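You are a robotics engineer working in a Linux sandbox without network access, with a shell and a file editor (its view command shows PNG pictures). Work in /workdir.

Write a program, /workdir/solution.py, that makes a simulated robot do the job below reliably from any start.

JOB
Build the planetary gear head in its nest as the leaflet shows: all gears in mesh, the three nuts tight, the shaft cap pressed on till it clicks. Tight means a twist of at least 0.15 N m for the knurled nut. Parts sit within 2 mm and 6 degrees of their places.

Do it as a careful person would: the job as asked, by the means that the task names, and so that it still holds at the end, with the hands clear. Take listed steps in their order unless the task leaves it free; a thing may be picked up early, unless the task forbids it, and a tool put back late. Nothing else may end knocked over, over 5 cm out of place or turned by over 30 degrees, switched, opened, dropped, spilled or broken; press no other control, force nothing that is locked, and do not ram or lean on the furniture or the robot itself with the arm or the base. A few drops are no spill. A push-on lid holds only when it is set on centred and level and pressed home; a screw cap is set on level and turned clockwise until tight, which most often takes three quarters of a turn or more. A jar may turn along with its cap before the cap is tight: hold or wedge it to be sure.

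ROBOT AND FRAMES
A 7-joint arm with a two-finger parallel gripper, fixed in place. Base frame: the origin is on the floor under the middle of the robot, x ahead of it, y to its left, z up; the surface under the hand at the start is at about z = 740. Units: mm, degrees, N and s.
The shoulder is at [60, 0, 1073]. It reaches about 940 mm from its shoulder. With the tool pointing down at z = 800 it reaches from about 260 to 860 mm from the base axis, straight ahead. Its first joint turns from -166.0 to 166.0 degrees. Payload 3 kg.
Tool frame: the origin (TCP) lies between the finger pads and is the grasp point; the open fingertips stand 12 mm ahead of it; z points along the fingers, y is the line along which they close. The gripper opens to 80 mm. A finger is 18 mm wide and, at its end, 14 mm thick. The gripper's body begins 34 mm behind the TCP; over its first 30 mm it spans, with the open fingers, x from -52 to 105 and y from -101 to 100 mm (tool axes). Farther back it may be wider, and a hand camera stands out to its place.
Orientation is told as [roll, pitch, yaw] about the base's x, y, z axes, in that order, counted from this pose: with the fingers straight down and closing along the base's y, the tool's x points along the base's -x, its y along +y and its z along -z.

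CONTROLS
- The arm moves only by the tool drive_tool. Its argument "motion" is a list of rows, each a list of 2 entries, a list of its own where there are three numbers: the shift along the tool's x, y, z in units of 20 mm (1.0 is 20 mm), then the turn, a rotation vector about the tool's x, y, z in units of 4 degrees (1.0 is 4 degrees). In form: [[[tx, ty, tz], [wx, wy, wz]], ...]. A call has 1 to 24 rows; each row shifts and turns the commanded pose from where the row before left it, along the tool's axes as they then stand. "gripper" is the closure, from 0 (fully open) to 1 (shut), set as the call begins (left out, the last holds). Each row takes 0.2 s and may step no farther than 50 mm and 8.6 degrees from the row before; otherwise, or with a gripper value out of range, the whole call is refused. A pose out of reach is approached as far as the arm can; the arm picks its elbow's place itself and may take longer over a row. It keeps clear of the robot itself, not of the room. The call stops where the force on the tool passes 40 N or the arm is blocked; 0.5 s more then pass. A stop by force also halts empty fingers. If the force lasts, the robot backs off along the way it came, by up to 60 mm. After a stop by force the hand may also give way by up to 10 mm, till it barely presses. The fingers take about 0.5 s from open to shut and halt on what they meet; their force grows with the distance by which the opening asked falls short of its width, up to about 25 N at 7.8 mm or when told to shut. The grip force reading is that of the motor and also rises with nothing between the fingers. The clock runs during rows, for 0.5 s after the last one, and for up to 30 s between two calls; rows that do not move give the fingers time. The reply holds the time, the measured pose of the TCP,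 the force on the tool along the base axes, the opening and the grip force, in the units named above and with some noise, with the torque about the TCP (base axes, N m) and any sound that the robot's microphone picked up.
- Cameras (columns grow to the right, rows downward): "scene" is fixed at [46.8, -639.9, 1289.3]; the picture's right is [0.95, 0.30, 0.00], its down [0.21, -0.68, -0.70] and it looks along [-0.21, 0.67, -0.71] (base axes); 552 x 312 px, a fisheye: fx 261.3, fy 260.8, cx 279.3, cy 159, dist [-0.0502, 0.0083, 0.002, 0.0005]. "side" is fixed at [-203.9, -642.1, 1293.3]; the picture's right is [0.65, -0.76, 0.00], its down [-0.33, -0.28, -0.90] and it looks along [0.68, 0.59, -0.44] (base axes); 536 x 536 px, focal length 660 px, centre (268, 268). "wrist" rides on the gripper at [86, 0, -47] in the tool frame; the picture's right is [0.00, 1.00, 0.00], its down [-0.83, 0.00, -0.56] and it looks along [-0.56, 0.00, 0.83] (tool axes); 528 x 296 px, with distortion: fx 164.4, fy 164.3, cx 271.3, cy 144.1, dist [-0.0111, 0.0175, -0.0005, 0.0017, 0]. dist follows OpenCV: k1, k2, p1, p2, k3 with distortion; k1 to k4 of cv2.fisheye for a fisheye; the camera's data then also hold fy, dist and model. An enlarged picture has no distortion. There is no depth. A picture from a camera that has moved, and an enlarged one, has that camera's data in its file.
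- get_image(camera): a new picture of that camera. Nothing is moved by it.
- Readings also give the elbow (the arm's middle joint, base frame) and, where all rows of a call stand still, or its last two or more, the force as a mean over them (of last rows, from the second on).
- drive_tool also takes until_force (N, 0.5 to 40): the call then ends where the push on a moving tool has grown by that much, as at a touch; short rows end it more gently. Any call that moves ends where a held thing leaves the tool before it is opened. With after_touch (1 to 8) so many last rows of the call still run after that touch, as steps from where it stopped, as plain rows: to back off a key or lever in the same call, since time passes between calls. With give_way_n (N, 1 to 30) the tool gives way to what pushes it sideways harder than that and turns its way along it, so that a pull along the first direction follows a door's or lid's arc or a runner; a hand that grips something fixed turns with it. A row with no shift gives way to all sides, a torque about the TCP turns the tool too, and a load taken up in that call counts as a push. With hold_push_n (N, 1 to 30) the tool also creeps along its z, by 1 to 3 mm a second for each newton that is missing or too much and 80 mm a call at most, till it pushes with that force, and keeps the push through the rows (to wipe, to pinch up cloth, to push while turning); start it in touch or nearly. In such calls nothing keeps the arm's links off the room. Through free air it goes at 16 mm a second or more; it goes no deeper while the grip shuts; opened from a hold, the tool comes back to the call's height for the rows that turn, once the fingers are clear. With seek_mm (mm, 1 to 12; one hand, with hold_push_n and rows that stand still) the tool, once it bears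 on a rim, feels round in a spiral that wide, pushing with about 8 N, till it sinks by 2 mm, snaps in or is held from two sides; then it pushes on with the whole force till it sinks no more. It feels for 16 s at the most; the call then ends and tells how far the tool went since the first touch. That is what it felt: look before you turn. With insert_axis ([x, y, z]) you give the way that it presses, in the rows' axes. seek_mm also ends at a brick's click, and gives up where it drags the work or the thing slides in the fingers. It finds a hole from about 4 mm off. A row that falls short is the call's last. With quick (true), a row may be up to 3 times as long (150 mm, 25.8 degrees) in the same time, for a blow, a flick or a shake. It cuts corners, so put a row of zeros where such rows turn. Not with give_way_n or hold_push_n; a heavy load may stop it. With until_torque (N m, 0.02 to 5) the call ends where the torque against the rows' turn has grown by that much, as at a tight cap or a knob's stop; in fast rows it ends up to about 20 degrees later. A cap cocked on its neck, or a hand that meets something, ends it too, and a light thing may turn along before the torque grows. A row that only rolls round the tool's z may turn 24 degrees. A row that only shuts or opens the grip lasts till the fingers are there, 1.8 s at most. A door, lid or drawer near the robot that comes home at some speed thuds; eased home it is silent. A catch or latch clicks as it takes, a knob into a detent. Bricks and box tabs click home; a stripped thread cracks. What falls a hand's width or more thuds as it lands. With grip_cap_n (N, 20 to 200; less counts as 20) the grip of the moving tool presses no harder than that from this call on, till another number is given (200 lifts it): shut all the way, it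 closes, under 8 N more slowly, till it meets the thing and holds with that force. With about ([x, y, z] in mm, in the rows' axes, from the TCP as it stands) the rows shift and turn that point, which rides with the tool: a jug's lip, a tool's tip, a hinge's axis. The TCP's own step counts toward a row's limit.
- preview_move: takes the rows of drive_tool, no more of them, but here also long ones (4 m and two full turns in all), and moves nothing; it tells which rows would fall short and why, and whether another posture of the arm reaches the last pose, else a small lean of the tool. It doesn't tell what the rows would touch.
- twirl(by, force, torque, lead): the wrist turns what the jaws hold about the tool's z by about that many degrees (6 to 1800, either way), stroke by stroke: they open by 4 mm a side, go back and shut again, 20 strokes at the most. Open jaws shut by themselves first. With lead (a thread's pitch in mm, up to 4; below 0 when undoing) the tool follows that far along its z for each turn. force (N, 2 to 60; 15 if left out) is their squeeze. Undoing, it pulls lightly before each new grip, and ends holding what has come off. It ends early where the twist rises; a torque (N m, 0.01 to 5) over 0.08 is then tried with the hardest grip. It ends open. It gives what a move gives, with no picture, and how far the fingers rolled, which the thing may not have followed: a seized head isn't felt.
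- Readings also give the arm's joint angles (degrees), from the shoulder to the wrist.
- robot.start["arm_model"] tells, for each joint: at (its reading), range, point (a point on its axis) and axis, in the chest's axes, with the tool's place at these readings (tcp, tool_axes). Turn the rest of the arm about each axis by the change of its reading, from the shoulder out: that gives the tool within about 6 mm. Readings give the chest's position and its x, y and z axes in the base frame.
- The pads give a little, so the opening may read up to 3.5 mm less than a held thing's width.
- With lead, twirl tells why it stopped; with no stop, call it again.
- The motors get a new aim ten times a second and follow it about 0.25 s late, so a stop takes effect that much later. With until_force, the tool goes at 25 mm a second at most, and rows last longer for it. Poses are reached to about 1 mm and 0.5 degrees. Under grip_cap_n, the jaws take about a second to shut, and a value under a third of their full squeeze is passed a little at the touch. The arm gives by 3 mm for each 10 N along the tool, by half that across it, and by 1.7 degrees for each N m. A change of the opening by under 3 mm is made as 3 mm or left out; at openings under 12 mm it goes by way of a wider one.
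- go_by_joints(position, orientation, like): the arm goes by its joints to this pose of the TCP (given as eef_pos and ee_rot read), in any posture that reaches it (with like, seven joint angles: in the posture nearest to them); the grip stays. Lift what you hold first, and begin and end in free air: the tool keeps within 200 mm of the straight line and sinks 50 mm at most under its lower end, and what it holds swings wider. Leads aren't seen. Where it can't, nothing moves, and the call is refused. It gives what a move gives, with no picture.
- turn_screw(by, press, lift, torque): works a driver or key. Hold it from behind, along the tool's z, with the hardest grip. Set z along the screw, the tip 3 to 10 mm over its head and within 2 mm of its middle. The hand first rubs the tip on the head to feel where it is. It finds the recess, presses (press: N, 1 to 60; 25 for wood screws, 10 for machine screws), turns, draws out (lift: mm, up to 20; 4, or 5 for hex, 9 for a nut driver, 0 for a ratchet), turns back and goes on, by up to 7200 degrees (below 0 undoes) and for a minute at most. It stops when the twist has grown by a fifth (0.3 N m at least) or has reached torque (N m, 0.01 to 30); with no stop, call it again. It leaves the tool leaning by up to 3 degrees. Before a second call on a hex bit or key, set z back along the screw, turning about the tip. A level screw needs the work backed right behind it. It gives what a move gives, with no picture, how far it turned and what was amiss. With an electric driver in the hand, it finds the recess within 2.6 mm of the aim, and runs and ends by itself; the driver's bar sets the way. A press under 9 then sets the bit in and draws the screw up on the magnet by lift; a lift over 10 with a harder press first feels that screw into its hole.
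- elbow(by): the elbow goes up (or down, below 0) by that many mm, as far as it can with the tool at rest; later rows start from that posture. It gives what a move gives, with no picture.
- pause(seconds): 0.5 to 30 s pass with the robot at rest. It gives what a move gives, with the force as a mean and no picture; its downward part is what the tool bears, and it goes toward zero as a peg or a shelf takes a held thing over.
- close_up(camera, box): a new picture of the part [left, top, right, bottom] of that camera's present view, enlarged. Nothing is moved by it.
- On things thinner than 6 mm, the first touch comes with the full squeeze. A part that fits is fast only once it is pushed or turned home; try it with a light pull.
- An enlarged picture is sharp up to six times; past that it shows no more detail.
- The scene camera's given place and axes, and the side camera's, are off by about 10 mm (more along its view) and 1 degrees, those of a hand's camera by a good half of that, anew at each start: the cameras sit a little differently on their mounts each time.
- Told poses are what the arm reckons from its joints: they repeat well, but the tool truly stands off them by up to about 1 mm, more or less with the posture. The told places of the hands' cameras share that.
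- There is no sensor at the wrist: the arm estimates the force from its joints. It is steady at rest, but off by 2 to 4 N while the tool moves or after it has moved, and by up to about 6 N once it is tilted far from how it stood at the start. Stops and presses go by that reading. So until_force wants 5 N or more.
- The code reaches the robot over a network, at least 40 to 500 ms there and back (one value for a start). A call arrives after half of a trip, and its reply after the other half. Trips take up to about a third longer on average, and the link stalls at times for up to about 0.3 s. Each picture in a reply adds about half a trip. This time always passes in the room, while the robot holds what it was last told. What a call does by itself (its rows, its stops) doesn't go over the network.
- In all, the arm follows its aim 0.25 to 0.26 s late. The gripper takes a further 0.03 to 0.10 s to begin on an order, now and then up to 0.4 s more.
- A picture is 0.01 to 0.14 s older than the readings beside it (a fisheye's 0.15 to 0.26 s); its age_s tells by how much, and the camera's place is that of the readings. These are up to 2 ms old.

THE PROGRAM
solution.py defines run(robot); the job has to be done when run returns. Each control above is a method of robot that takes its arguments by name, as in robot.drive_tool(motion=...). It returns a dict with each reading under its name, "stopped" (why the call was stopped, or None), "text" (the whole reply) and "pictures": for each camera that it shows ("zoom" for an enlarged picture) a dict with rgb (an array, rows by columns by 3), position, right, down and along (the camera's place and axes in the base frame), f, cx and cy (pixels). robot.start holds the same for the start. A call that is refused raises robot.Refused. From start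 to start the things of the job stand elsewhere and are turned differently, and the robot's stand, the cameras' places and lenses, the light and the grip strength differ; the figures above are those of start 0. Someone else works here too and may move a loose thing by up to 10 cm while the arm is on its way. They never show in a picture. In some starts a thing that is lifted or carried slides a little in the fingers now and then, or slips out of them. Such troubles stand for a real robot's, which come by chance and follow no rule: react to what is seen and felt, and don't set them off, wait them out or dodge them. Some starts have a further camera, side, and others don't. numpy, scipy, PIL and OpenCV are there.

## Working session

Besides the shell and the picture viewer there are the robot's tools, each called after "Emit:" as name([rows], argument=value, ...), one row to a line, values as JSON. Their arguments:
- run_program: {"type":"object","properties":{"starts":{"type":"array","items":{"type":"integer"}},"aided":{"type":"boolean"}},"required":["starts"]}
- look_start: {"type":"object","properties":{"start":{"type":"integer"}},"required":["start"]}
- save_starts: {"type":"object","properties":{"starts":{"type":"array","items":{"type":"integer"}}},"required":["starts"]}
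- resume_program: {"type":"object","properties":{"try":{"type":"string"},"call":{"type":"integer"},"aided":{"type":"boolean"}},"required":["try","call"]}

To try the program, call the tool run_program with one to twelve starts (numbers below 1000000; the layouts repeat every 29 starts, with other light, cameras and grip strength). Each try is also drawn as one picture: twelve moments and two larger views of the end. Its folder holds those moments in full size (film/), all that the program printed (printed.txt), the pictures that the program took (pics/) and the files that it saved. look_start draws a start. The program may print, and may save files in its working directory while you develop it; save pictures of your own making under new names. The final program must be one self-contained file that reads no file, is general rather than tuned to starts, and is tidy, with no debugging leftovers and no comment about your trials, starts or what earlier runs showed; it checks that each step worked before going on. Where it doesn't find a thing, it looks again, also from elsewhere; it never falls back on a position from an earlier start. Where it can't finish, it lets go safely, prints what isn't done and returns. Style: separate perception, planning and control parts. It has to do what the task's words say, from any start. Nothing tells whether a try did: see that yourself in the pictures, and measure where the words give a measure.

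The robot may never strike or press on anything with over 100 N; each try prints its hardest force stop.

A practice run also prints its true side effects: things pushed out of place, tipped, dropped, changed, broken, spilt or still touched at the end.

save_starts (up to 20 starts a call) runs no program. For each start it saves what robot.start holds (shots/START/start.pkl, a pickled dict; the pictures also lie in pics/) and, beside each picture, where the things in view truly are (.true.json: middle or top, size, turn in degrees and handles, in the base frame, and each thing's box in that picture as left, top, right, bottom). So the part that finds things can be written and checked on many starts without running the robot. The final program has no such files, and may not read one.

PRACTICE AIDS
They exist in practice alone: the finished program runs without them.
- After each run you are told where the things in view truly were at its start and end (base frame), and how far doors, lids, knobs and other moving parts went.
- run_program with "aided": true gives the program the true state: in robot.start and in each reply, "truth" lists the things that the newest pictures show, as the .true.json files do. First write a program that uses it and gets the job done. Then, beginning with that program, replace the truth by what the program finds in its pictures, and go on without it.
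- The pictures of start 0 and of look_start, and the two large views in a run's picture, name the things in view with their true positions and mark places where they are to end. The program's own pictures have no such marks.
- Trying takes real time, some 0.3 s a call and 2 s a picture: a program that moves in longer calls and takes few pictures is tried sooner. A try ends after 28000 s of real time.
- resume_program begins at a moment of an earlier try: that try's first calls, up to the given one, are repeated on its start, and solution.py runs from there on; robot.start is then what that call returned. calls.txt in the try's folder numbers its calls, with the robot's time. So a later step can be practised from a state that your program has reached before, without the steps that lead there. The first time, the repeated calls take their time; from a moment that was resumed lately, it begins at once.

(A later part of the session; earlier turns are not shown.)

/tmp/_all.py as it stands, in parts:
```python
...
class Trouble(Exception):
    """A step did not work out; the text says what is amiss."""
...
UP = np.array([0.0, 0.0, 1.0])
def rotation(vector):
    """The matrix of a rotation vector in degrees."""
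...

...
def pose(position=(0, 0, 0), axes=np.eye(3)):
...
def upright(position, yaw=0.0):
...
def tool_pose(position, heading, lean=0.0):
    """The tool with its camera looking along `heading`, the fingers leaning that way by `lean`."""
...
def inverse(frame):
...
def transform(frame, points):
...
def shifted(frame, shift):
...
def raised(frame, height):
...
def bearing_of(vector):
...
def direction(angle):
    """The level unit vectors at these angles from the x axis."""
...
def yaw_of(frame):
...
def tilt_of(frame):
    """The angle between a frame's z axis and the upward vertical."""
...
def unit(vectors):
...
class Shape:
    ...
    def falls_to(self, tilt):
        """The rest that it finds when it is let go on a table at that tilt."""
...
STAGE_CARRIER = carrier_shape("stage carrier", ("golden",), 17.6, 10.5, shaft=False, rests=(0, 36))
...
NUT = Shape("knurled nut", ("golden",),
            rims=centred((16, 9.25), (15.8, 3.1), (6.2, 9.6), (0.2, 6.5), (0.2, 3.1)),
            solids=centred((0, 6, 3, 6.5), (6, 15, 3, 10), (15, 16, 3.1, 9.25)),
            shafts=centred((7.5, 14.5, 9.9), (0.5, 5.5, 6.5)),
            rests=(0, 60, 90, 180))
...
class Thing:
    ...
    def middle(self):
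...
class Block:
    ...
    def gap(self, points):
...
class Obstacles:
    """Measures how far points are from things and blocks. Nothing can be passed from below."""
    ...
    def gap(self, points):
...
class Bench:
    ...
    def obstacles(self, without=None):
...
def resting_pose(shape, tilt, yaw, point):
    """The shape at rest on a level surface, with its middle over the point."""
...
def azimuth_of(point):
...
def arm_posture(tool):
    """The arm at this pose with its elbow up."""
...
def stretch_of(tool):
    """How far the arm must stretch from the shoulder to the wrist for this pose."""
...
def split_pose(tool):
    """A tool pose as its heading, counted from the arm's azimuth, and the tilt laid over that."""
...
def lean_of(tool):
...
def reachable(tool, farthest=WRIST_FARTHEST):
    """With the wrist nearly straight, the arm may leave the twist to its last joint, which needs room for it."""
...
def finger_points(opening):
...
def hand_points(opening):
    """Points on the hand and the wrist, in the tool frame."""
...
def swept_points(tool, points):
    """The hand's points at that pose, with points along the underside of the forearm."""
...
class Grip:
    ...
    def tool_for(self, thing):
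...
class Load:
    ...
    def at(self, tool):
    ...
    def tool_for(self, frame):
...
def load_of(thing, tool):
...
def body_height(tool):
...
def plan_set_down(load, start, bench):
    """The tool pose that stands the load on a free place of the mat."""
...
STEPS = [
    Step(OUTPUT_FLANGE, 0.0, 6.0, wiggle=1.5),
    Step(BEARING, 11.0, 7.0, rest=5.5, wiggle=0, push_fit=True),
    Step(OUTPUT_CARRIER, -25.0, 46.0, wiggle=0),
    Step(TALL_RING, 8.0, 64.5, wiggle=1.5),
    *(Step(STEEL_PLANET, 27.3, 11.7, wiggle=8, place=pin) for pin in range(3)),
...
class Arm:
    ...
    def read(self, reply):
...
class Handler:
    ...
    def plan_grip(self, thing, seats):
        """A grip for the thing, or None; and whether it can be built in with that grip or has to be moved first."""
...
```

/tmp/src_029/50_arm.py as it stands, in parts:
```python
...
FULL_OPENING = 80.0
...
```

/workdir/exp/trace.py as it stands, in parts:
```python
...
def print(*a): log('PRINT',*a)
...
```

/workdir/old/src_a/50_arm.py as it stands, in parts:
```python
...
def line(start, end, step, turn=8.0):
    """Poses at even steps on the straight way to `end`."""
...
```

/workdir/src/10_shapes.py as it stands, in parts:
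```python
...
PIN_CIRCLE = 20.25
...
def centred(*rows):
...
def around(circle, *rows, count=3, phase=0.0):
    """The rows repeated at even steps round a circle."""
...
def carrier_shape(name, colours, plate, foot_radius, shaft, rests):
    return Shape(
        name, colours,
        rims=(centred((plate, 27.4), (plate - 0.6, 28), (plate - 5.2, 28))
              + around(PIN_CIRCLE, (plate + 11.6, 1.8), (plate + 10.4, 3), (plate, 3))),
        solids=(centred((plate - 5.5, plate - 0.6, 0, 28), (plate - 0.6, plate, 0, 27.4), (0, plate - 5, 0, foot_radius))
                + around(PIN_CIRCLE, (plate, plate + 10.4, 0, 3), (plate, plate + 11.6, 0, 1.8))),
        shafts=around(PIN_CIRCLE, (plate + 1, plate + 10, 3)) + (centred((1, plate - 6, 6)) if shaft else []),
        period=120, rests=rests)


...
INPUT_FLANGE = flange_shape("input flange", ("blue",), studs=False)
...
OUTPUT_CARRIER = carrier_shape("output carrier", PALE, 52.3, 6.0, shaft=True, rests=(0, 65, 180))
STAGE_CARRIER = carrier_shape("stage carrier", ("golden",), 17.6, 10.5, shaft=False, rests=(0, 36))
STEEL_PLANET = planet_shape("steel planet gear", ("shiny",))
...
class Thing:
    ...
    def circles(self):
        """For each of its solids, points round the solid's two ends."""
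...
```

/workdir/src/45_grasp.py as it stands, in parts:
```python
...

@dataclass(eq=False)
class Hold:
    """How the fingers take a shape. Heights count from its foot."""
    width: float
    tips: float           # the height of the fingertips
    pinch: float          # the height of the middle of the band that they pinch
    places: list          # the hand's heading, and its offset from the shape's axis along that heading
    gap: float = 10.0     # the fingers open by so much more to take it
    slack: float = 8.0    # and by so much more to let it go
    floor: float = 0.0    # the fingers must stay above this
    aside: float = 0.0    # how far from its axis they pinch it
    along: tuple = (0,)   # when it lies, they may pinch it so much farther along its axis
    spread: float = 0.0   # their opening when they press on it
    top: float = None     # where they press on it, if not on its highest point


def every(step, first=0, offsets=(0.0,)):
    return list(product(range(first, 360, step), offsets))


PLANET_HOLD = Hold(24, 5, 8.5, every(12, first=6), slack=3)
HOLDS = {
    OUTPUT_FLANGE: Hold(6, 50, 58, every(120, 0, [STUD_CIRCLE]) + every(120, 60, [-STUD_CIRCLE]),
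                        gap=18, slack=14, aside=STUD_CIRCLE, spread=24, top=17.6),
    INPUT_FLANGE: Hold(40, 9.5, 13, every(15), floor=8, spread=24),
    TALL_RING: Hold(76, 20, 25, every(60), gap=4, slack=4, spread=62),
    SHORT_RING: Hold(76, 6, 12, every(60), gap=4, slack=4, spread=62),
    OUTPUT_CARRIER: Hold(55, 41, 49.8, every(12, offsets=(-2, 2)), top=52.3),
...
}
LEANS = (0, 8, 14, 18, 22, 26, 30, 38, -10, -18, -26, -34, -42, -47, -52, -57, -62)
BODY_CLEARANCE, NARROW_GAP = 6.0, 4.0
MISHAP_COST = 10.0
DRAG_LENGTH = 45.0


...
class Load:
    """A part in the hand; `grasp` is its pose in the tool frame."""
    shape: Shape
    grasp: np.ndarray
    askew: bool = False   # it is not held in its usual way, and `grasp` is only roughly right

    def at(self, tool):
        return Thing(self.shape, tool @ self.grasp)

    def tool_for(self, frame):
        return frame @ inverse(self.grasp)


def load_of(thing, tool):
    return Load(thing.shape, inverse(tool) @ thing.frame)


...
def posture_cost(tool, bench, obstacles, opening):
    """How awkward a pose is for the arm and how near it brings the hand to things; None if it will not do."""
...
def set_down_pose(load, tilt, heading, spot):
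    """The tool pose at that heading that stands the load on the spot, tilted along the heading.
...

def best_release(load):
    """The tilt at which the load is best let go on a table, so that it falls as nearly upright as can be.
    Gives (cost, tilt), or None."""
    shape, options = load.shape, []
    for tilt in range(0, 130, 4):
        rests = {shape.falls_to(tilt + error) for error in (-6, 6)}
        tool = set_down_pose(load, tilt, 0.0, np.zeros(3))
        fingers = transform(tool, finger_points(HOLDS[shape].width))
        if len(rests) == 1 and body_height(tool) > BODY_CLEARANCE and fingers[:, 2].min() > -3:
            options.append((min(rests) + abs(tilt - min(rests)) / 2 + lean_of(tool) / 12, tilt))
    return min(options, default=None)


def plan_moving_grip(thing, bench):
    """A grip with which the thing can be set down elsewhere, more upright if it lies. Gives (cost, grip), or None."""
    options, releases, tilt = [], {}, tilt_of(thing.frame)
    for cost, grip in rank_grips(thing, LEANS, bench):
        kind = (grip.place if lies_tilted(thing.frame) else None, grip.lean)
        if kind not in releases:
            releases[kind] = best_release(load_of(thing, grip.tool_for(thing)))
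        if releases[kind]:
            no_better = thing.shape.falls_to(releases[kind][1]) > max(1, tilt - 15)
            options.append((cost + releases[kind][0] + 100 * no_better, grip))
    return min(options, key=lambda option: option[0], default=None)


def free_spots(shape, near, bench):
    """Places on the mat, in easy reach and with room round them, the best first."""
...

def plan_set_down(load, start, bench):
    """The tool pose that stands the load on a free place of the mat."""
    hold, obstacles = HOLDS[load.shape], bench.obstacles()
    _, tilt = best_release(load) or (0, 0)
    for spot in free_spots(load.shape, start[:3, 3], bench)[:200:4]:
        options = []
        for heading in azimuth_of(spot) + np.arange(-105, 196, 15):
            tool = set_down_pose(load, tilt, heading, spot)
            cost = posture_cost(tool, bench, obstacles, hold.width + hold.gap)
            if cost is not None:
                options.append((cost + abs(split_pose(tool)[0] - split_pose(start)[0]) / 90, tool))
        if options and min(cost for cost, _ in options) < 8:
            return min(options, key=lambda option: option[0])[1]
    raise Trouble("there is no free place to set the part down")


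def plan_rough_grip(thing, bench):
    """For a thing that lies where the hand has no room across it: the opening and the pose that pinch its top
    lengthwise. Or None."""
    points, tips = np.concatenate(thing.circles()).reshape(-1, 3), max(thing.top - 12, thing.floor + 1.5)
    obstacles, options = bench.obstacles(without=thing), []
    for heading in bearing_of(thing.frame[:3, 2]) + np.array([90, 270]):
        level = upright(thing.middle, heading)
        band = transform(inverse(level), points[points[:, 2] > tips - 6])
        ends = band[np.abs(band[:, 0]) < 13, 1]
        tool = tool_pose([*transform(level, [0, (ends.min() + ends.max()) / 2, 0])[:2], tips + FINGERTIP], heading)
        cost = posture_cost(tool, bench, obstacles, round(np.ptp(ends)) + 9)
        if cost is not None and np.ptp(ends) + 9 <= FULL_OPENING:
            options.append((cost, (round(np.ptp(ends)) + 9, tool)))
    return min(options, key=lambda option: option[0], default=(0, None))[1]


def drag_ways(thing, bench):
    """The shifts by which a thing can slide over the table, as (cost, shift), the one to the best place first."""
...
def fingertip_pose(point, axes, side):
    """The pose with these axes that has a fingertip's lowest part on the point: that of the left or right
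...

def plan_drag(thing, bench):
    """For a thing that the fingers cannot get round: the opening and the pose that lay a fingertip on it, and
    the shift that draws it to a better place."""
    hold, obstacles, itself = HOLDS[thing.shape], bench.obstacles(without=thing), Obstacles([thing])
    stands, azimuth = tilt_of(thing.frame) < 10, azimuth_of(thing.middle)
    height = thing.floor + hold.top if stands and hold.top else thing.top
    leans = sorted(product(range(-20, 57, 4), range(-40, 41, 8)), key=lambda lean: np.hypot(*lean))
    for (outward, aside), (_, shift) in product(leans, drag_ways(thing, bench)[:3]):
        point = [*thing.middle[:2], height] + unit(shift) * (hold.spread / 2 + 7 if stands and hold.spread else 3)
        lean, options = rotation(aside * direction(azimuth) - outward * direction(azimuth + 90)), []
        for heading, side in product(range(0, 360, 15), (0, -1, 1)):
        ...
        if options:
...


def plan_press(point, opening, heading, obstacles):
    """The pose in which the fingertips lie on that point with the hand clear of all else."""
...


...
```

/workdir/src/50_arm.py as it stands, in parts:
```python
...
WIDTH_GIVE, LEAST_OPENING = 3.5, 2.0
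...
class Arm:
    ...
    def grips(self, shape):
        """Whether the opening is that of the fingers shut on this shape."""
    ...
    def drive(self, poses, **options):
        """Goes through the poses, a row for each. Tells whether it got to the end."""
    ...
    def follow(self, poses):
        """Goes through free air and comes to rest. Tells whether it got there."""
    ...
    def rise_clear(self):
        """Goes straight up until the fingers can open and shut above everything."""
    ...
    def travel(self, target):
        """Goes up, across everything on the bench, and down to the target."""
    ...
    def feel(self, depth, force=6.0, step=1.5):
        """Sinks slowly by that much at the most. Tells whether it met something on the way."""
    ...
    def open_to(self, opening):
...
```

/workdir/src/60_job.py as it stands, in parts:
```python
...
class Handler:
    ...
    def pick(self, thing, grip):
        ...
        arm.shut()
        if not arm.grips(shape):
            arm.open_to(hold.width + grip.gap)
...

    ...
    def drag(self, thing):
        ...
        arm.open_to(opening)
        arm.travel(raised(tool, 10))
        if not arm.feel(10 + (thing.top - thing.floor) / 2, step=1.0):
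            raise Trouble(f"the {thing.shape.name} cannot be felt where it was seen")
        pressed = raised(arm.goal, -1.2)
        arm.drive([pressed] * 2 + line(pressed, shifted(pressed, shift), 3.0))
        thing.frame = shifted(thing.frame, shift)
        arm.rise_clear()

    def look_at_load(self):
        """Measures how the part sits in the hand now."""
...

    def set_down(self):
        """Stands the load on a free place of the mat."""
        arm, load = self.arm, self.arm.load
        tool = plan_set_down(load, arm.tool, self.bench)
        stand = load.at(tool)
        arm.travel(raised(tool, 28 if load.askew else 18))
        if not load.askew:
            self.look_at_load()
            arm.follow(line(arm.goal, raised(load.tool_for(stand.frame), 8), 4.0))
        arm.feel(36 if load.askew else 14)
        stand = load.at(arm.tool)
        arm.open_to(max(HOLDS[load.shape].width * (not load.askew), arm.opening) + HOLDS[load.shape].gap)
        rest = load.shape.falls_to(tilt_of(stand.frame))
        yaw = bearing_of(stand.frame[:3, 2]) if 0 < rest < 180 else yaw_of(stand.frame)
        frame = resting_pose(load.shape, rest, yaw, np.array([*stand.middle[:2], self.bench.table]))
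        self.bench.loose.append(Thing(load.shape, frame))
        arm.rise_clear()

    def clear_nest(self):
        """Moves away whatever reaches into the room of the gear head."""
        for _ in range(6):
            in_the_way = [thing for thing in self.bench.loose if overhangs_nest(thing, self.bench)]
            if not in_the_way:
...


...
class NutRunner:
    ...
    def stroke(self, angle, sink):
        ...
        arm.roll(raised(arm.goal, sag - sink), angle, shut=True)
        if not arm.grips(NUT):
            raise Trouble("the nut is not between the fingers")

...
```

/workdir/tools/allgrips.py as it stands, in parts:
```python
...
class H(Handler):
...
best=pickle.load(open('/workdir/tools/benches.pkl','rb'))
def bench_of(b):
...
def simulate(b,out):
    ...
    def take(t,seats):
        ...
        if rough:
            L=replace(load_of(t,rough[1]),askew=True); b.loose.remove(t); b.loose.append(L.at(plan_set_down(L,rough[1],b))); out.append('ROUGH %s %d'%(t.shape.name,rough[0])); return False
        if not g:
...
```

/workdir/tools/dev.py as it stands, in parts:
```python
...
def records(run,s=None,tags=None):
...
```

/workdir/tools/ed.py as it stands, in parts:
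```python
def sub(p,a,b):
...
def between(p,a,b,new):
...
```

View /workdir/view/a.png

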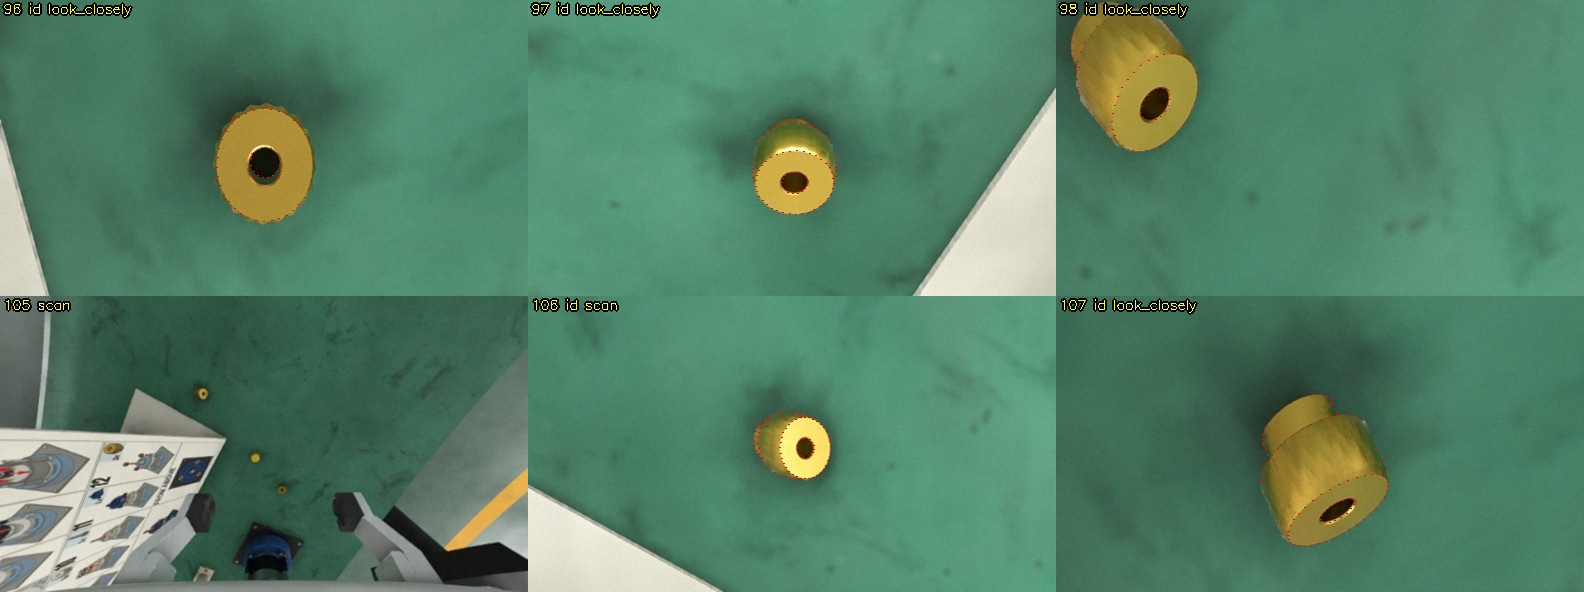

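```bash
cd /workdir; cat tools/dev.py | head -60; grep -n -A22 'def hand_boxes' src/*.py; cat > /tmp/t1.py <<'E'
exec(open('/workdir/tools/dev.py').read())
R=[r for r in records(39,131,['identify']) if r.shot==96][0]
b=R.bench
t=Thing(NUT,upright([801.4,459.3,740.6],0))
print(transform(inverse(b.nest),t.position), b.blocks[1].offsets-b.blocks[1].normals@t.position, b.blocks[1].normals.round(2), azimuth_of(t.position))
obs=b.obstacles()
az=azimuth_of(t.middle)
res=[]
for h in range(0,360,10):
  for lean in range(-64,40,4):
    for roll in range(-32,33,4):
        tool=tool_pose(t.middle,az+h,lean)@pose(axes=rotation([roll,0,0]))
        tool=shifted(tool,-8*tool[:3,2])
        low=transform(tool,finger_points(26))[:,2].min()
        tool=raised(tool,max(0,b.table+1-low))
        if reachable(tool):
            g=obs.gap(swept_points(tool,hand_points(26)))
            if body_height(tool)>b.table+4 and g>-6: res.append((abs(np.degrees(np.arcsin(tool[2,1]))),h,lean,roll,g,stretch_of(tool),arm_posture(tool).twist,body_height(tool)-b.table,max(0,b.table+1-low)))
for r in sorted(res)[:40]: print(np.round(r,1))
E
python3 /tmp/t1.py
```

```text
import glob, json, pickle, os, sys, time
src=''.join(open(f).read() for f in sorted(glob.glob('/workdir/src/*.py')))
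open('/tmp/_all.py','w').write(src)
exec(compile(src,'/tmp/_all.py','exec'))
np.set_printoptions(precision=2,suppress=True,linewidth=170)
def old_view(e,mount=np.zeros(6)):
    return View(e[1],pose(e[2],e[3]),e[5] if len(e)>5 else 80,mount)
def overlay(view,items,sc=1.0,blockers=(),crop=None):
    im=cv2.resize(view.rgb,None,fx=sc,fy=sc,interpolation=cv2.INTER_CUBIC)
    for shape,frame in items:
        p,t=outline(shape,frame,view,blockers)
        for q in view.project(transform(frame,p)):
            q=((q+0.5)*sc-0.5).round().astype(int)
            if 0<=q[0]<im.shape[1]-1 and 0<=q[1]<im.shape[0]-1: im[q[1]:q[1]+(2 if sc>1.4 else 1),q[0]:q[0]+(2 if sc>1.4 else 1)]=(255,0,0)
    return im
def label(im,text):
    im=np.ascontiguousarray(im); cv2.putText(im,text,(3,13),0,0.45,(0,0,0),3); cv2.putText(im,text,(3,13),0,0.45,(255,255,0),1); return im
def grid(ims,cols,out='/workdir/view/a.png'):
    H=max(i.shape[0] for i in ims); W=max(i.shape[1] for i in ims)
    o=[cv2.copyMakeBorder(i,0,H-i.shape[0],0,W-i.shape[1],0) for i in ims]
    while len(o)%cols: o.append(np.zeros_like(o[0]))
    cv2.imwrite(out,np.vstack([np.hstack(o[i:i+cols]) for i in range(0,len(o),cols)])[...,::-1])
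def describe(f): return '[%.2f %.2f %.2f] yaw %.1f tilt %.1f'%(*f[:3,3],yaw_of(f),tilt_of(f))
def load(run,s):
    state,rec=pickle.load(open('/workdir/runs/%03d_start%d/rec.pkl'%(run,s),'rb'))
    mount=state['mount'] if state else np.zeros(6)
    return state,[(tag,View(dict(rgb=rgb,**p),tool,op,mount),extra) for tag,rgb,p,tool,op,extra in rec]

SHAPES={s.name:s for s in list(globals().values()) if isinstance(s,Shape)}
class Rec: pass
def records(run,s=None,tags=None):
    d=glob.glob('/workdir/runs/%03d_start%s'%(run,'*' if s is None else s))[0]
    with open(d+'/rec.pkl','rb') as f:
        while True:
            try: tag,shot,views,extra,b=pickle.load(f)
            except EOFError: return
            if tags and tag not in tags: continue
            r=Rec(); r.tag,r.shot,r.extra,r.mat,r.dir=tag,shot,extra,b['mat'],d
            r.views=[View(dict(rgb=cv2.imdecode(np.frombuffer(v[0],np.uint8),1),**v[1]),v[2],v[3],v[4]) for v in views]; r.mount=views[0][4]
            T=lambda L:[Thing(SHAPES[n],f) for n,f in L]
            blocks=[]
            for n,o in b['blocks']:
                k=Block.__new__(Block); k.normals,k.offsets=n,o; blocks.append(k)
            r.bench=Bench(b['table'],b['nest'],blocks,T(b['fixed']),T(b['loose']),[SHAPES[n] for n in b['wanted']])
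            yield r
def cropped(view,items,pts,sc=3,blockers=()):
    im=overlay(view,items,sc,blockers); q=view.project(pts)*sc
    lo=np.maximum(q.min(0),0).astype(int); hi=q.max(0).astype(int)
    return im[lo[1]:hi[1],lo[0]:hi[0]]
src/20_view.py:11:def hand_boxes(opening):
src/20_view.py-12-    """The hand as boxes in the tool frame: x, y and z ranges."""
src/20_view.py-13-    inner = opening / 2
src/20_view.py-14-    fingers = [((-9.5, 9.5), (inner, inner + 14), (-10, FINGERTIP)),
src/20_view.py-15-               ((-10.5, 10.5), (inner + 7, inner + 20), (-20, -8)),
src/20_view.py-16-               ((-11, 11), (inner + 10, inner + 27), (-34, -18))]
src/20_view.py-17-    mirrored = [(x, (-y[1], -y[0]), z) for x, y, z in fingers]
src/20_view.py-18-    return fingers + mirrored + [((-19, 19), (-102, 102), (-50, -34)),
src/20_view.py-19-                                 ((-24, 24), (-104, 104), (-75, -50)),
src/20_view.py-20-                                 ((-32, 32), (-104, 104), (-130, -75)),
src/20_view.py-21-                                 ((-53, -24), (-22, 22), (-110, -56)),
src/20_view.py-22-                                 ((66, 108), (-17, 17), (-80, -34)),
src/20_view.py-23-                                 ((24, 90), (-8, 8), (-115, -62))]
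src/20_view.py-24-
src/20_view.py-25-
src/20_view.py-26-class View:
src/20_view.py-27-    """A picture of the wrist camera. `mount` corrects the told camera: a shift and a turn."""
src/20_view.py-28-
src/20_view.py-29-    def __init__(self, picture, tool, opening, mount):
src/20_view.py-30-        self.rgb = picture["rgb"]
src/20_view.py-31-        self.tool, self.opening = tool, opening
src/20_view.py-32-        self.focal = np.array([picture["f"], picture.get("fy", picture["f"])])
src/20_view.py-33-        self.centre = np.array([picture["cx"], picture["cy"]]) - 0.5
[ 281.26 -290.52    0.  ] [ 78.46 284.4  143.14 475.79 -49.79] [[-0.7  -0.58  0.42]
 [ 0.    0.    1.  ]
 [ 0.77  0.64  0.  ]
 [-0.64  0.77  0.  ]
 [ 0.64 -0.77  0.  ]] 31.778365616574686
[  9.8 240.  -52.  -16.   -5.6 711.   67.5   7.8   7.4]
```

```bash
cd /workdir; cat > tools/chains.py <<'E'
_n=__name__; __name__='x'
exec(open('/workdir/tools/allgrips.py').read()); __name__=_n
def chain(b,shape,rest,place,yaw=20):
    b.loose=[Thing(shape,resting_pose(shape,rest,yaw,place))]; out=[str(rest)]
    for _ in range(5):
        t=b.loose[0]; h=H(b)
        if tilt_of(t.frame)<10: return ' '.join(out)
        g,ready=h.plan_grip(t,[])
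        if not g: return ' '.join(out)+' NOGRIP'
        tool=g.tool_for(t); L=load_of(t,tool); b.loose=[]
        sd=plan_set_down(L,tool,b); st=L.at(sd); r=shape.falls_to(tilt_of(st.frame))
        yaw=bearing_of(st.frame[:3,2]) if 0<r<180 else yaw_of(st.frame)
        b.loose=[Thing(shape,resting_pose(shape,r,yaw,np.array([*st.middle[:2],b.table])))]
        out.append('[lean %d, down %d at tilt %d] %d'%(g.lean,lean_of(sd),tilt_of(st.frame),r))
    return ' '.join(out)+' STUCK'
if __name__=='__main__':
  b=bench_of(best[26][1]); place=transform(b.nest,[0,-220,0])
  if 180 not in STAGE_CARRIER.rests: STAGE_CARRIER.rests+=(180,)
  for s in dict.fromkeys(st.shape for st in STEPS):
    tips=[t for t in range(1,181) if s.falls_to(t)!=s.falls_to(t-1)]
    for rest in s.rests[1:]:
        print(s.name,tips,chain(b,s,rest,place),flush=True)
E
python3 tools/chains.py; python3 tools/allgrips2.py 5 8 15
```

```text
5 (25s) DRAG steel planet gear open 80 lean 36 heading -197 stretch 715 gap 11.4 body 40; move steel planet gear(0,lean -34->0); DRAG short ring gear open 0 lean 0 heading 26 stretch 439 gap 14.0 body 64; move knurled nut(0,lean 18->0)
8 (51s) DRAG bearing open 80 lean 0 heading -320 stretch 412 gap 17.9 body 55; ROUGH output carrier 29; move output carrier(64,lean 0->0); DRAG steel planet gear open 80 lean 46 heading -127 stretch 714 gap 4.2 body 7; move steel planet gear(0,lean 14->0); move nylon planet gear(0,lean 22->0); move input pinion(0,lean 8->0); move input flange(0,lean 26->0)
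15 (29s) move output carrier(0,lean 0->0); move steel planet gear(0,lean 8->0); DRAG knurled nut open 80 lean 50 heading -262 stretch 715 gap 4.1 body 6; move knurled nut(0,lean -34->0)
Traceback (most recent call last):
  File "/workdir/tools/chains.py", line 17, in <module>
    b=bench_of(best[26][1]); place=transform(b.nest,[0,-220,0])
               ~~~~^^^^
KeyError: 26
```

```bash
cd /workdir; python3 tools/benches.py; python3 tools/chains.py
```

```text
{0: ((31, 0), 20), 1: ((38, 88), 19), 2: ((39, 118), 19), 3: ((37, 3), 19), 4: ((39, 120), 19), 5: ((38, 92), 19), 6: ((36, 64), 19), 7: ((37, 7), 20), 8: ((39, 124), 19), 9: ((36, 67), 19), 10: ((39, 126), 19), 11: ((37, 69), 19), 12: ((39, 128), 19), 13: ((38, 100), 19), 14: ((36, 72), 19), 15: ((39, 131), 19), 16: ((39, 132), 19), 17: ((38, 104), 19), 18: ((39, 134), 19), 19: ((36, 77), 19), 20: ((38, 107), 19), 21: ((37, 21), 19), 22: ((39, 138), 19), 23: ((38, 110), 19), 24: ((39, 140), 19), 25: ((39, 141), 19), 26: ((39, 142), 19), 28: ((38, 115), 19)}
output flange [77] 101 [lean 14, down 87 at tilt 0] 0
bearing [75] 90 [lean 26, down 52 at tilt 11] 0
output carrier [8, 108] 65 [lean 0, down 65 at tilt 0] 0
output carrier [8, 108] 180 [lean -52, down 28 at tilt 100] 65 [lean 0, down 65 at tilt 0] 0
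tall ring gear [68] 90 [lean -62, down 28 at tilt 0] 0
steel planet gear [71] 90 [lean 22, down 52 at tilt 15] 0
stage carrier [88, 98] 36 [lean -18, down 18 at tilt 0] 0
stage carrier [88, 98] 180 [lean 8, down 44 at tilt 128] 180 [lean 0, down 52 at tilt 127] 180 [lean 8, down 44 at tilt 128] 180 [lean 0, down 52 at tilt 128] 180 [lean 8, down 44 at tilt 128] 180 STUCK
short ring gear [76] 90 [lean -62, down 24 at tilt 3] 0
nylon planet gear [71] 90 [lean 22, down 52 at tilt 15] 0
input pinion [32] 97 [lean 22, down 70 at tilt 3] 0
input flange [95] 180 [lean 22, down 78 at tilt 80] 0
knurled nut [35, 71, 119] 60 [lean 8, down 52 at tilt 0] 0
knurled nut [35, 71, 119] 90 [lean 22, down 52 at tilt 15] 0
knurled nut [35, 71, 119] 180 [lean 22, down 50 at tilt 108] 90 [lean 22, down 52 at tilt 15] 0
shaft cap [49, 121] 90 [lean 22, down 52 at tilt 15] 0
shaft cap [49, 121] 180 [lean 22, down 50 at tilt 108] 90 [lean 22, down 52 at tilt 15] 0
```

```bash
cd /workdir; grep -n 'HOLDS\[' src/*.py exp/*.py | cut -c1-170; cat src/50_arm.py
```

```text
src/45_grasp.py:57:        hold, (heading, offset), frame = HOLDS[thing.shape], self.place, thing.frame
src/45_grasp.py:73:        return thing.top + 5 - transform(self.tool_for(thing), finger_points(HOLDS[thing.shape].width))[:, 2].min()
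src/45_grasp.py:111:    hold, obstacles = HOLDS[thing.shape], bench.obstacles(without=thing)
src/45_grasp.py:135:    hold, options = HOLDS[load.shape], []
src/45_grasp.py:179:        fingers = transform(tool, finger_points(HOLDS[shape].width))
src/45_grasp.py:211:    hold, obstacles = HOLDS[load.shape], bench.obstacles()
src/45_grasp.py:263:    hold, obstacles, itself = HOLDS[thing.shape], bench.obstacles(without=thing), Obstacles([thing])
src/50_arm.py:54:        return -WIDTH_GIVE - 1.5 < self.opening - HOLDS[shape].width < 3
src/60_job.py:231:            self.arm.open_to(HOLDS[thing.shape].width + grip.gap)
src/60_job.py:267:        arm, hold, before = self.arm, HOLDS[thing.shape], tilt_of(thing.frame)
src/60_job.py:279:        arm, shape, hold = self.arm, thing.shape, HOLDS[thing.shape]
src/60_job.py:345:        arm.open_to(max(HOLDS[load.shape].width * (not load.askew), arm.opening) + HOLDS[load.shape].gap)
src/60_job.py:381:        self.arm.open_to(HOLDS[NUT].width + HOLDS[NUT].slack)
src/60_job.py:437:            self.arm.open_to(HOLDS[NUT].width + HOLDS[NUT].slack)
src/60_job.py:506:        arm, load, hold = self.arm, self.arm.load, HOLDS[step.shape]
src/60_job.py:553:        self.arm.open_to(HOLDS[shape].width + HOLDS[shape].slack)
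src/60_job.py:558:        arm, hold = self.arm, HOLDS[step.shape]
src/60_job.py:620:            self.stage, self.pins = [], upright(transform(frame, HOLDS[step.shape].top * UP), yaw)


# ======================================================================================
# Control: the arm and its hand
# ======================================================================================

ROW_SHIFT, ROW_TURN, ROW_ROLL, ROWS_PER_CALL = 20.0, 4.0, 23.9, 24
WIDTH_GIVE, LEAST_OPENING = 3.5, 2.0
GIVE_PER_NEWTON, DRIFT_PER_NEWTON = 0.3, 0.07


class Arm:
    """Drives the hand. `tool` is its measured pose, `goal` the pose that it was last told,
    and `target` the one that it last travelled to."""

    def __init__(self, robot, bench):
        self.robot, self.bench = robot, bench
        self.load = None
        self.clicked = False
        self.read(robot.start)
        self.goal = self.target = self.tool

    def read(self, reply):
        axes = Rotation.from_euler("xyz", reply["ee_rot"], degrees=True).as_matrix() @ TOOL_DOWN
        self.tool = pose(reply["eef_pos"], axes)
        self.opening = reply["grip_width"]
        self.force = np.array(reply.get("mean force", reply["force"]))
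        self.joints = np.array(reply["joint angles"])
        self.stopped = reply["stopped"]
        self.text = reply["text"]
        self.clicked |= any(row.startswith("heard") and ("snap" in row or "click" in row)
                            for row in self.text.splitlines())
        if self.load:
            self.check_load()

    def call(self, control, **arguments):
        try:
            self.read(control(**arguments))
        except self.robot.Refused as refusal:
            self.goal = self.tool
            raise Trouble(f"the robot refused a move ({refusal})") from refusal

    def check_load(self):
        load = self.load
        if self.opening < LEAST_OPENING or "left the tool" in self.text:
            self.load, self.goal = None, self.tool
            raise Dropped(f"the {load.shape.name} slipped out of the fingers")
        if not load.askew and not self.grips(load.shape):
            load.askew, self.goal = True, self.tool
            raise Trouble(f"the {load.shape.name} has turned in the fingers")

    def grips(self, shape):
        """Whether the opening is that of the fingers shut on this shape."""
        return -WIDTH_GIVE - 1.5 < self.opening - HOLDS[shape].width < 3

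    def rows_for(self, poses):
        rows = []
        for target in poses:
            step = inverse(self.goal) @ target
            rows.append(np.round([step[:3, 3] / ROW_SHIFT, rotation_vector(step[:3, :3]) / ROW_TURN], 7).tolist())
            self.goal = target
        return rows

    def drive(self, poses, **options):
        """Goes through the poses, a row for each. Tells whether it got to the end."""
        for first in range(0, len(poses), ROWS_PER_CALL):
            self.call(self.robot.drive_tool, motion=self.rows_for(poses[first:first + ROWS_PER_CALL]), **options)
            miss = inverse(self.goal) @ self.tool
            astray = np.linalg.norm(miss[:3, 3]) > 12 or tilt_of(miss) > 3 or abs(yaw_of(miss)) > 3
            if self.stopped or astray:
                self.goal = self.tool
                return False
        return True

    def follow(self, poses):
        """Goes through free air and comes to rest. Tells whether it got there."""
        end = poses[-1]
        for _ in range(2):
            if not self.drive(poses + [end]):
                return False
            miss = inverse(end) @ self.tool
            if np.linalg.norm(miss[:3, 3]) < 2.0 and np.linalg.norm(rotation_vector(miss[:3, :3])) < 0.7:
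                break
            self.goal = self.tool
            poses = line(self.goal, end, 5.0)
        return True

    def rise(self, height, step=6.0):
        self.drive(line(self.goal, raised(self.goal, height), step))

    def rise_clear(self):
        """Goes straight up until the fingers can open and shut above everything."""
        fingers = transform(self.tool, np.concatenate([finger_points(opening) for opening in (0, 40, FULL_OPENING)]))
        things = Obstacles(self.bench.fixed + self.bench.loose)
        lacking = max(8 - things.headroom(fingers, 20), self.bench.loose_top - fingers[:, 2].min())
        if lacking > 0:
            slow = raised(self.goal, min(lacking, 16))
            self.drive(line(self.goal, slow, 4.0) + line(slow, raised(self.goal, lacking), RISE_STEP))

    def lift_elbow(self):
        """The elbow drifts sideways in long sweeps, which costs reach; this brings it back up."""
        if abs(self.joints[2]) > 25:
            self.call(self.robot.elbow, by=200)
            self.goal = self.tool

    def unfold(self):
        """Goes by the joints to the usual posture, high over the table."""
        azimuth = azimuth_of(self.tool[:3, 3])
        self.call(self.robot.go_by_joints, position=overview(azimuth, self.bench)[:3, 3].tolist(),
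                  orientation=[0, 0, azimuth], like=[azimuth, -30, 0, 145, 0, 65, 0])
        self.goal = self.tool

    def travel(self, target):
        """Goes up, across everything on the bench, and down to the target."""
        points = hand_points(round(self.opening))
        if self.load:
            points = np.concatenate([points, *np.concatenate(self.load.at(np.eye(4)).circles())])
        self.target = target
        for _ in range(2):
            if abs(self.joints[2]) > 90:
                self.drive(plan_way(self.goal, overview(azimuth_of(self.goal[:3, 3]), self.bench), points, self.bench)[0])
                self.unfold()
            across, down = plan_way(self.goal, target, points, self.bench)
            arrived = self.drive(across)
            if arrived or "out of reach" in self.text:
                self.lift_elbow()
            if arrived and self.follow(down):
                return
        raise Trouble(f"the arm did not get where it should ({self.stopped or 'out of reach'})")

    def settle(self, target, tip=(0, 0, 0), tolerance=0.3):
        """Brings a point of the tool onto its place. The joints stick, so that tiny corrections do
        nothing: the hand goes a little away and comes back, until it has landed well."""
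        self.follow(line(self.goal, target, 4.0))
        for attempt in range(7):
            error = transform(self.tool, tip) - transform(target, tip)
            if np.hypot(*error[:2]) < tolerance + 0.03 * attempt and abs(error[2]) < 1.0:
                return
            if attempt:
                self.goal = shifted(self.goal, 0.5 * (self.tool[:3, 3] - self.goal[:3, 3]))
            away = shifted(target, [2.5, 2.5, 3.0])
            self.drive(line(self.goal, away, 10) + [away] + line(away, target, 1.7) + [target])

    def feel(self, depth, force=6.0, step=1.5):
        """Sinks slowly by that much at the most. Tells whether it met something on the way."""
        start = self.goal
        if self.drive(line(start, raised(start, -depth), step), until_force=force):
            return False
        self.goal = raised(start, self.tool[2, 3] - start[2, 3])
        return True

    def press(self, force, poses):
        """Pushes along the fingers while it goes through the poses; the hand has to be in touch already."""
        rows, end = self.rows_for(poses), self.goal
        self.call(self.robot.drive_tool, motion=rows, hold_push_n=force)
        depth = (self.tool[:3, 3] - end[:3, 3]) @ end[:3, 2] + GIVE_PER_NEWTON * max(self.force[2], 0)
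        self.goal = self.tool if self.stopped else shifted(end, depth * end[:3, 2])

    def bear_down(self, force, rows):
        """Changes the push to that force and keeps it straight: under load the arm drifts away from its shoulder."""
        drift = DRIFT_PER_NEWTON * (force - max(self.force[2], 0)) * direction(azimuth_of(self.goal[:3, 3]))
        self.press(force, [shifted(self.goal, -drift * min(1.0, (row + 1) / 4)) for row in range(rows)])

    def work_in(self, point, radius, wiggle, force, room=np.inf):
        """Pushes down while that point goes round in small circles and the hand turns to and fro about it.
        With little room left to sink, the arm's own give makes the push, so that it cannot strike the end."""
        pivot, poses = pose(point), []
        for share in np.minimum(np.arange(ROWS_PER_CALL) / (ROWS_PER_CALL - 3), 1):
            aside = radius * min(1.0, 5 * share, 5 * (1 - share)) * direction(720 * share)
            poses.append(pivot @ upright(aside, wiggle * np.sin(2 * np.pi * share)) @ inverse(pivot) @ self.goal)
        if room < 4.5:
            self.drive([raised(tool, -min(room, GIVE_PER_NEWTON * force)) for tool in poses])
        else:
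            self.press(force, poses)

    def roll(self, start, angle, sink=0.0, shut=False):
        """Goes to `start`, rolls about the fingers there, clockwise, and then sinks by so much."""
        count = int(np.ceil(max(1, abs(angle) / ROW_ROLL)))
        poses = [self.goal] * shut + line(self.goal, start, 4.0)
        poses += [start @ upright([0, 0, 0], angle * share) for share in np.arange(1, count + 1) / count]
        self.drive(poses + [raised(poses[-1], -sink)], **({"gripper": 1.0} if shut else {}))

    def tighten(self, most=0.3):
        """Turns what is between the fingers until the twist rises. Gives the twist that was felt, in N m."""
        self.call(self.robot.twirl, by=900, lead=0.2, torque=most, force=25)
        self.goal = self.tool
        felt = re.search(r"(\d\.\d+) N m", self.stopped or "")
        return float(felt[1]) if felt else most * ("torque asked for" in self.text)

    def open_to(self, opening):
        self.load = None
        if abs(opening - self.opening) > 1:
            self.drive([self.goal], gripper=float(np.clip(1 - opening / FULL_OPENING, 0, 1)))

    def shut(self):
        self.drive([self.goal], gripper=1.0)
```

```bash
cd /workdir; rm -rf old/src_e; cp -r src old/src_e; cat > /tmp/e1.py <<'E'
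exec(open('/workdir/tools/ed.py').read())
S,G,A,J='/workdir/src/10_shapes.py','/workdir/src/45_grasp.py','/workdir/src/50_arm.py','/workdir/src/60_job.py'
sub(S,'''              + around(PIN_CIRCLE, (plate + 11.6, 1.8), (plate + 10.4, 3), (plate, 3))),''',
'''              + around(PIN_CIRCLE, (plate + 11.6, 1.8), (plate + 10.4, 3), (plate, 3))
              + centred((0, 4.7 if shaft else 7.1))),''')
sub(S,"shaft=False, rests=(0, 36))","shaft=False, rests=(0, 36, 90, 180))")

sub(G,'''LEANS = (0, 8,''','''UPSIDE_DOWN_HOLDS = {**HOLDS, INPUT_FLANGE: Hold(76, -4, 4, every(60), gap=4, slack=4)}
LEANS = (0, 8,''')
sub(G,'''DRAG_LENGTH = 45.0
''','''DRAG_LENGTH, HOOK_DEPTH = 45.0, 7.0
BACK_OFF = 60.0


def hold_of(thing):
    return (UPSIDE_DOWN_HOLDS if tilt_of(thing.frame) > 170 else HOLDS)[thing.shape]
''')
sub(G,"hold, (heading, offset), frame = HOLDS[thing.shape], self.place, thing.frame","hold, (heading, offset), frame = hold_of(thing), self.place, thing.frame")
sub(G,"finger_points(HOLDS[thing.shape].width))[:, 2].min()","finger_points(hold_of(thing).width))[:, 2].min()")
sub(G,'''    shape: Shape
    grasp: np.ndarray
''','''    shape: Shape
    hold: Hold
    grasp: np.ndarray
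''')
sub(G,"return Load(thing.shape, inverse(tool) @ thing.frame)","return Load(thing.shape, hold_of(thing), inverse(tool) @ thing.frame)")
sub(G,"hold, obstacles = HOLDS[thing.shape], bench.obstacles(without=thing)\n","hold, obstacles = hold_of(thing), bench.obstacles(without=thing)\n")
sub(G,"hold, options = HOLDS[load.shape], []","hold, options = load.hold, []")
between(G,"def best_release(load):","def plan_moving_grip",'''@dataclass
class Release:
    """How a load is let go on a table: at which tilt and how high above it, and the rest that it then falls to."""
    tilt: float = 0.0
    height: float = 0.0
    rest: float = 0.0
    cost: float = 0.0

    @property
    def back_off(self):
        """How far the hand draws back along its fingers, to be out of the way of a part that topples."""
        return BACK_OFF * (self.tilt - self.rest > 30)


def best_release(load):
    """The release by which the load comes to lie as nearly upright as can be; or None."""
    shape, options = load.shape, []
    for tilt, height in product(range(0, 130, 4), (0, 10, 20)):
        rest, *others = {shape.falls_to(tilt + error) for error in (-6, 6)}
        tool = set_down_pose(load, tilt, 0.0, height * UP)
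        fingers = transform(tool, finger_points(load.hold.width))
        if not others and body_height(tool) > BODY_CLEARANCE and fingers[:, 2].min() > -3:
            options.append(Release(tilt, height, rest, rest + abs(tilt - rest) / 2 + lean_of(tool) / 12 + 2 * height))
    return min(options, key=lambda option: option.cost, default=None)


''')
sub(G,'''            no_better = thing.shape.falls_to(releases[kind][1]) > max(1, tilt - 15)
            options.append((cost + releases[kind][0] + 100 * no_better, grip))''','''            no_better = releases[kind].rest > max(1, tilt - 15)
            options.append((cost + releases[kind].cost + 100 * no_better, grip))''')
between(G,"def plan_set_down(load, start, bench):","def plan_rough_grip",'''def plan_set_down(load, release, start, bench):
    """The tool pose that has the load ready for that release, on a free place of the mat."""
    opening, obstacles = load.hold.width + load.hold.gap, bench.obstacles()
    for spot in free_spots(load.shape, start[:3, 3], bench)[:200:4]:
        options = []
        for heading in azimuth_of(spot) + np.arange(-105, 196, 15):
            tool = set_down_pose(load, release.tilt, heading, spot + release.height * UP)
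            costs = [posture_cost(shifted(tool, -back * tool[:3, 2]), bench, obstacles, opening)
                     for back in {0, release.back_off}]
            if None not in costs:
                options.append((max(costs) + abs(split_pose(tool)[0] - split_pose(start)[0]) / 90, tool))
        if options and min(cost for cost, _ in options) < 8:
            return min(options, key=lambda option: option[0])[1]
    raise Trouble("there is no free place to set the part down")


''')
between(G,"def plan_drag(thing, bench):","def plan_press",'''def catch_points(thing, shift, hooked):
    """Where a fingertip may go to draw the thing by that shift: down behind its top, or else onto it."""
    hold, stands = HOLDS[thing.shape], tilt_of(thing.frame) < 10
    top = thing.floor + hold.top if stands and hold.top else thing.top
    points = np.concatenate(thing.circles()).reshape(-1, 3)
    middle = np.array([*points[points[:, 2] > top - HOOK_DEPTH, :2].mean(0), top])
    if hooked:
        lowered = middle - min(HOOK_DEPTH, top - thing.floor - 5) * UP
        return lowered - np.arange(0, thing.shape.radius + 24, 2)[:, None] * unit(shift)
    return [middle + unit(shift) * (hold.spread / 2 + 7 if stands and hold.spread else 0) + 2 * UP]


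def plan_drag(thing, bench):
    """For a thing that the fingers cannot get round: the opening and the pose that bring a fingertip to it, and
    the shift that draws it to a better place."""
    obstacles, itself, azimuth = bench.obstacles(without=thing), Obstacles([thing]), azimuth_of(thing.middle)
    leans = sorted(product(range(-20, 57, 4), range(-40, 41, 8)), key=lambda lean: np.hypot(*lean))
    for hooked, (outward, aside), (_, shift) in product((True, False), leans, drag_ways(thing, bench)[:4]):
        points, options = catch_points(thing, shift, hooked), []
        lean = rotation(aside * direction(azimuth) - outward * direction(azimuth + 90))
        for heading, side in product(azimuth + np.arange(0, 360, 15), (0, -1, 1)):
            first, opening = fingertip_pose(points[0], lean @ tool_pose(UP, heading)[:3, :3], side), FULL_OPENING * abs(side)
            if body_height(first) < bench.table + BODY_CLEARANCE or not reachable(first):
                continue
            hand = transform(first, hand_points(opening))
            step = next((point - points[0] for point in points if itself.gap(hand + point - points[0]) > 1), None)
            if step is not None and hand[:, 2].min() > bench.table + 3:
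                costs = [posture_cost(shifted(first, step + share * shift), bench, obstacles, opening) for share in (0, 1)]
                if None not in costs:
                    options.append((sum(costs) + abs(side) + np.linalg.norm(step) / 4, opening, shifted(first, step), shift))
        if options:
            return min(options, key=lambda option: option[0])[1:]
    raise Trouble(f"the hand cannot get at the {thing.shape.name}")


''')
sub(A,"not self.grips(load.shape)","not self.grips(load.hold)")
sub(A,'''    def grips(self, shape):
        """Whether the opening is that of the fingers shut on this shape."""
        return -WIDTH_GIVE - 1.5 < self.opening - HOLDS[shape].width < 3''','''    def grips(self, hold):
        """Whether the opening is that of the fingers shut in this hold."""
        return -WIDTH_GIVE - 1.5 < self.opening - hold.width < 3''')
sub(J,"self.arm.open_to(HOLDS[thing.shape].width + grip.gap)","self.arm.open_to(hold_of(thing).width + grip.gap)")
sub(J,"self.arm, HOLDS[thing.shape], tilt_of(thing.frame)","self.arm, hold_of(thing), tilt_of(thing.frame)")
sub(J,"self.arm, thing.shape, HOLDS[thing.shape]","self.arm, thing.shape, hold_of(thing)")
sub(J,"if not arm.grips(shape):","if not arm.grips(hold):")
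sub(J,"arm.grips(NUT)","arm.grips(HOLDS[NUT])")
sub(J,'''        arm.travel(raised(tool, 10))
        if not arm.feel(10 + (thing.top - thing.floor) / 2, step=1.0):
            raise Trouble(f"the {thing.shape.name} cannot be felt where it was seen")
        pressed = raised(arm.goal, -1.2)
        arm.drive([pressed] * 2 + line(pressed, shifted(pressed, shift), 3.0))
''','''        arm.travel(raised(tool, 14))
        start = raised(tool, -1.0) if not arm.feel(14, step=1.0) else arm.goal
        arm.drive([start] * 2 + line(start, shifted(start, shift), 3.0))
''')
between(J,"    def set_down(self):","    def clear_nest",'''    def set_down(self):
        """Stands the load on a free place of the mat."""
        arm, load = self.arm, self.arm.load
        release = (not load.askew and best_release(load)) or Release()
        tool = plan_set_down(load, release, arm.tool, self.bench)
        stand = load.at(tool)
        arm.travel(raised(tool, 28 if load.askew else 18))
        if not load.askew:
            self.look_at_load()
            arm.follow(line(arm.goal, raised(load.tool_for(stand.frame), 8), 4.0))
        arm.feel(36 if load.askew else 8 if release.height else 14)
        stand = load.at(arm.tool)
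        arm.open_to(max(load.hold.width * (not load.askew), arm.opening) + load.hold.gap)
        if release.back_off:
            arm.drive(line(arm.goal, shifted(arm.goal, -release.back_off * arm.goal[:3, 2]), 5.0))
        rest = load.shape.falls_to(tilt_of(stand.frame))
        yaw = bearing_of(stand.frame[:3, 2]) if 0 < rest < 180 else yaw_of(stand.frame)
        frame = resting_pose(load.shape, rest, yaw, np.array([*stand.middle[:2], self.bench.table]))
        self.bench.loose.append(Thing(load.shape, frame))
        arm.rise_clear()

''')
E
python3 /tmp/e1.py; sed -i 's/plan_set_down(L,rough\[1\],b)/plan_set_down(L,Release(),rough[1],b)/; s/plan_set_down(L,tool,b)/plan_set_down(L,best_release(L),tool,b)/' tools/allgrips.py tools/chains.py; sed -i "s/out.append('\[lean %d, down %d at tilt %d\] %d'%(g.lean,lean_of(sd),tilt_of(st.frame),r))/out.append('[lean %d, down %d at tilt %d +%d] %d'%(g.lean,lean_of(sd),tilt_of(st.frame),st.floor-b.table,r))/" tools/chains.py; python3 tools/chains.py; python3 tools/allgrips2.py 5 8 15; grep -n 'grips\|plan_set_down\|Load(' exp/*.py | cut -c1-150
```

```text
output flange [77] 101 [lean 14, down 87 at tilt 0 +0] 0
bearing [75] 90 [lean 26, down 52 at tilt 11 +0] 0
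output carrier [8, 108] 65 [lean 0, down 65 at tilt 0 +0] 0
output carrier [8, 108] 180 [lean -52, down 28 at tilt 100 +0] 65 [lean 0, down 65 at tilt 0 +0] 0
tall ring gear [68] 90 [lean -62, down 28 at tilt 0 +0] 0
steel planet gear [71] 90 [lean 22, down 52 at tilt 15 +0] 0
stage carrier [88, 98] 36 [lean -18, down 18 at tilt 0 +0] 0
stage carrier [88, 98] 90 [lean -62, down 24 at tilt 3 +0] 0
stage carrier [88, 98] 180 [lean 22, down 78 at tilt 80 +20] 0
short ring gear [76] 90 [lean -62, down 24 at tilt 3 +0] 0
nylon planet gear [71] 90 [lean 22, down 52 at tilt 15 +0] 0
input pinion [32] 97 [lean 22, down 70 at tilt 3 +0] 0
input flange [95] 180 [lean 22, down 70 at tilt 88 +0] 0
knurled nut [35, 71, 119] 60 [lean 8, down 52 at tilt 0 +0] 0
knurled nut [35, 71, 119] 90 [lean 22, down 52 at tilt 15 +0] 0
knurled nut [35, 71, 119] 180 [lean 22, down 50 at tilt 108 +0] 90 [lean 22, down 52 at tilt 15 +0] 0
shaft cap [49, 121] 90 [lean 22, down 52 at tilt 15 +0] 0
shaft cap [49, 121] 180 [lean 22, down 50 at tilt 108 +0] 90 [lean 22, down 52 at tilt 15 +0] 0
5 (33s) TROUBLE the hand cannot get at the steel planet gear
8 (435s) DRAG bearing open 80 lean 0 heading -320 stretch 411 gap 18.1 body 57; ROUGH output carrier 29; move output carrier(64,lean 0->0); DRAG steel planet gear open 80 lean 46 heading -127 stretch 715 gap 3.3 body 9; move steel planet gear(0,lean 18->0); move nylon planet gear(0,lean 22->0); move input flange(0,lean 26->0)
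15 (47s) move output carrier(0,lean 0->0); move steel planet gear(0,lean 8->0); TROUBLE the hand cannot get at the knurled nut
```

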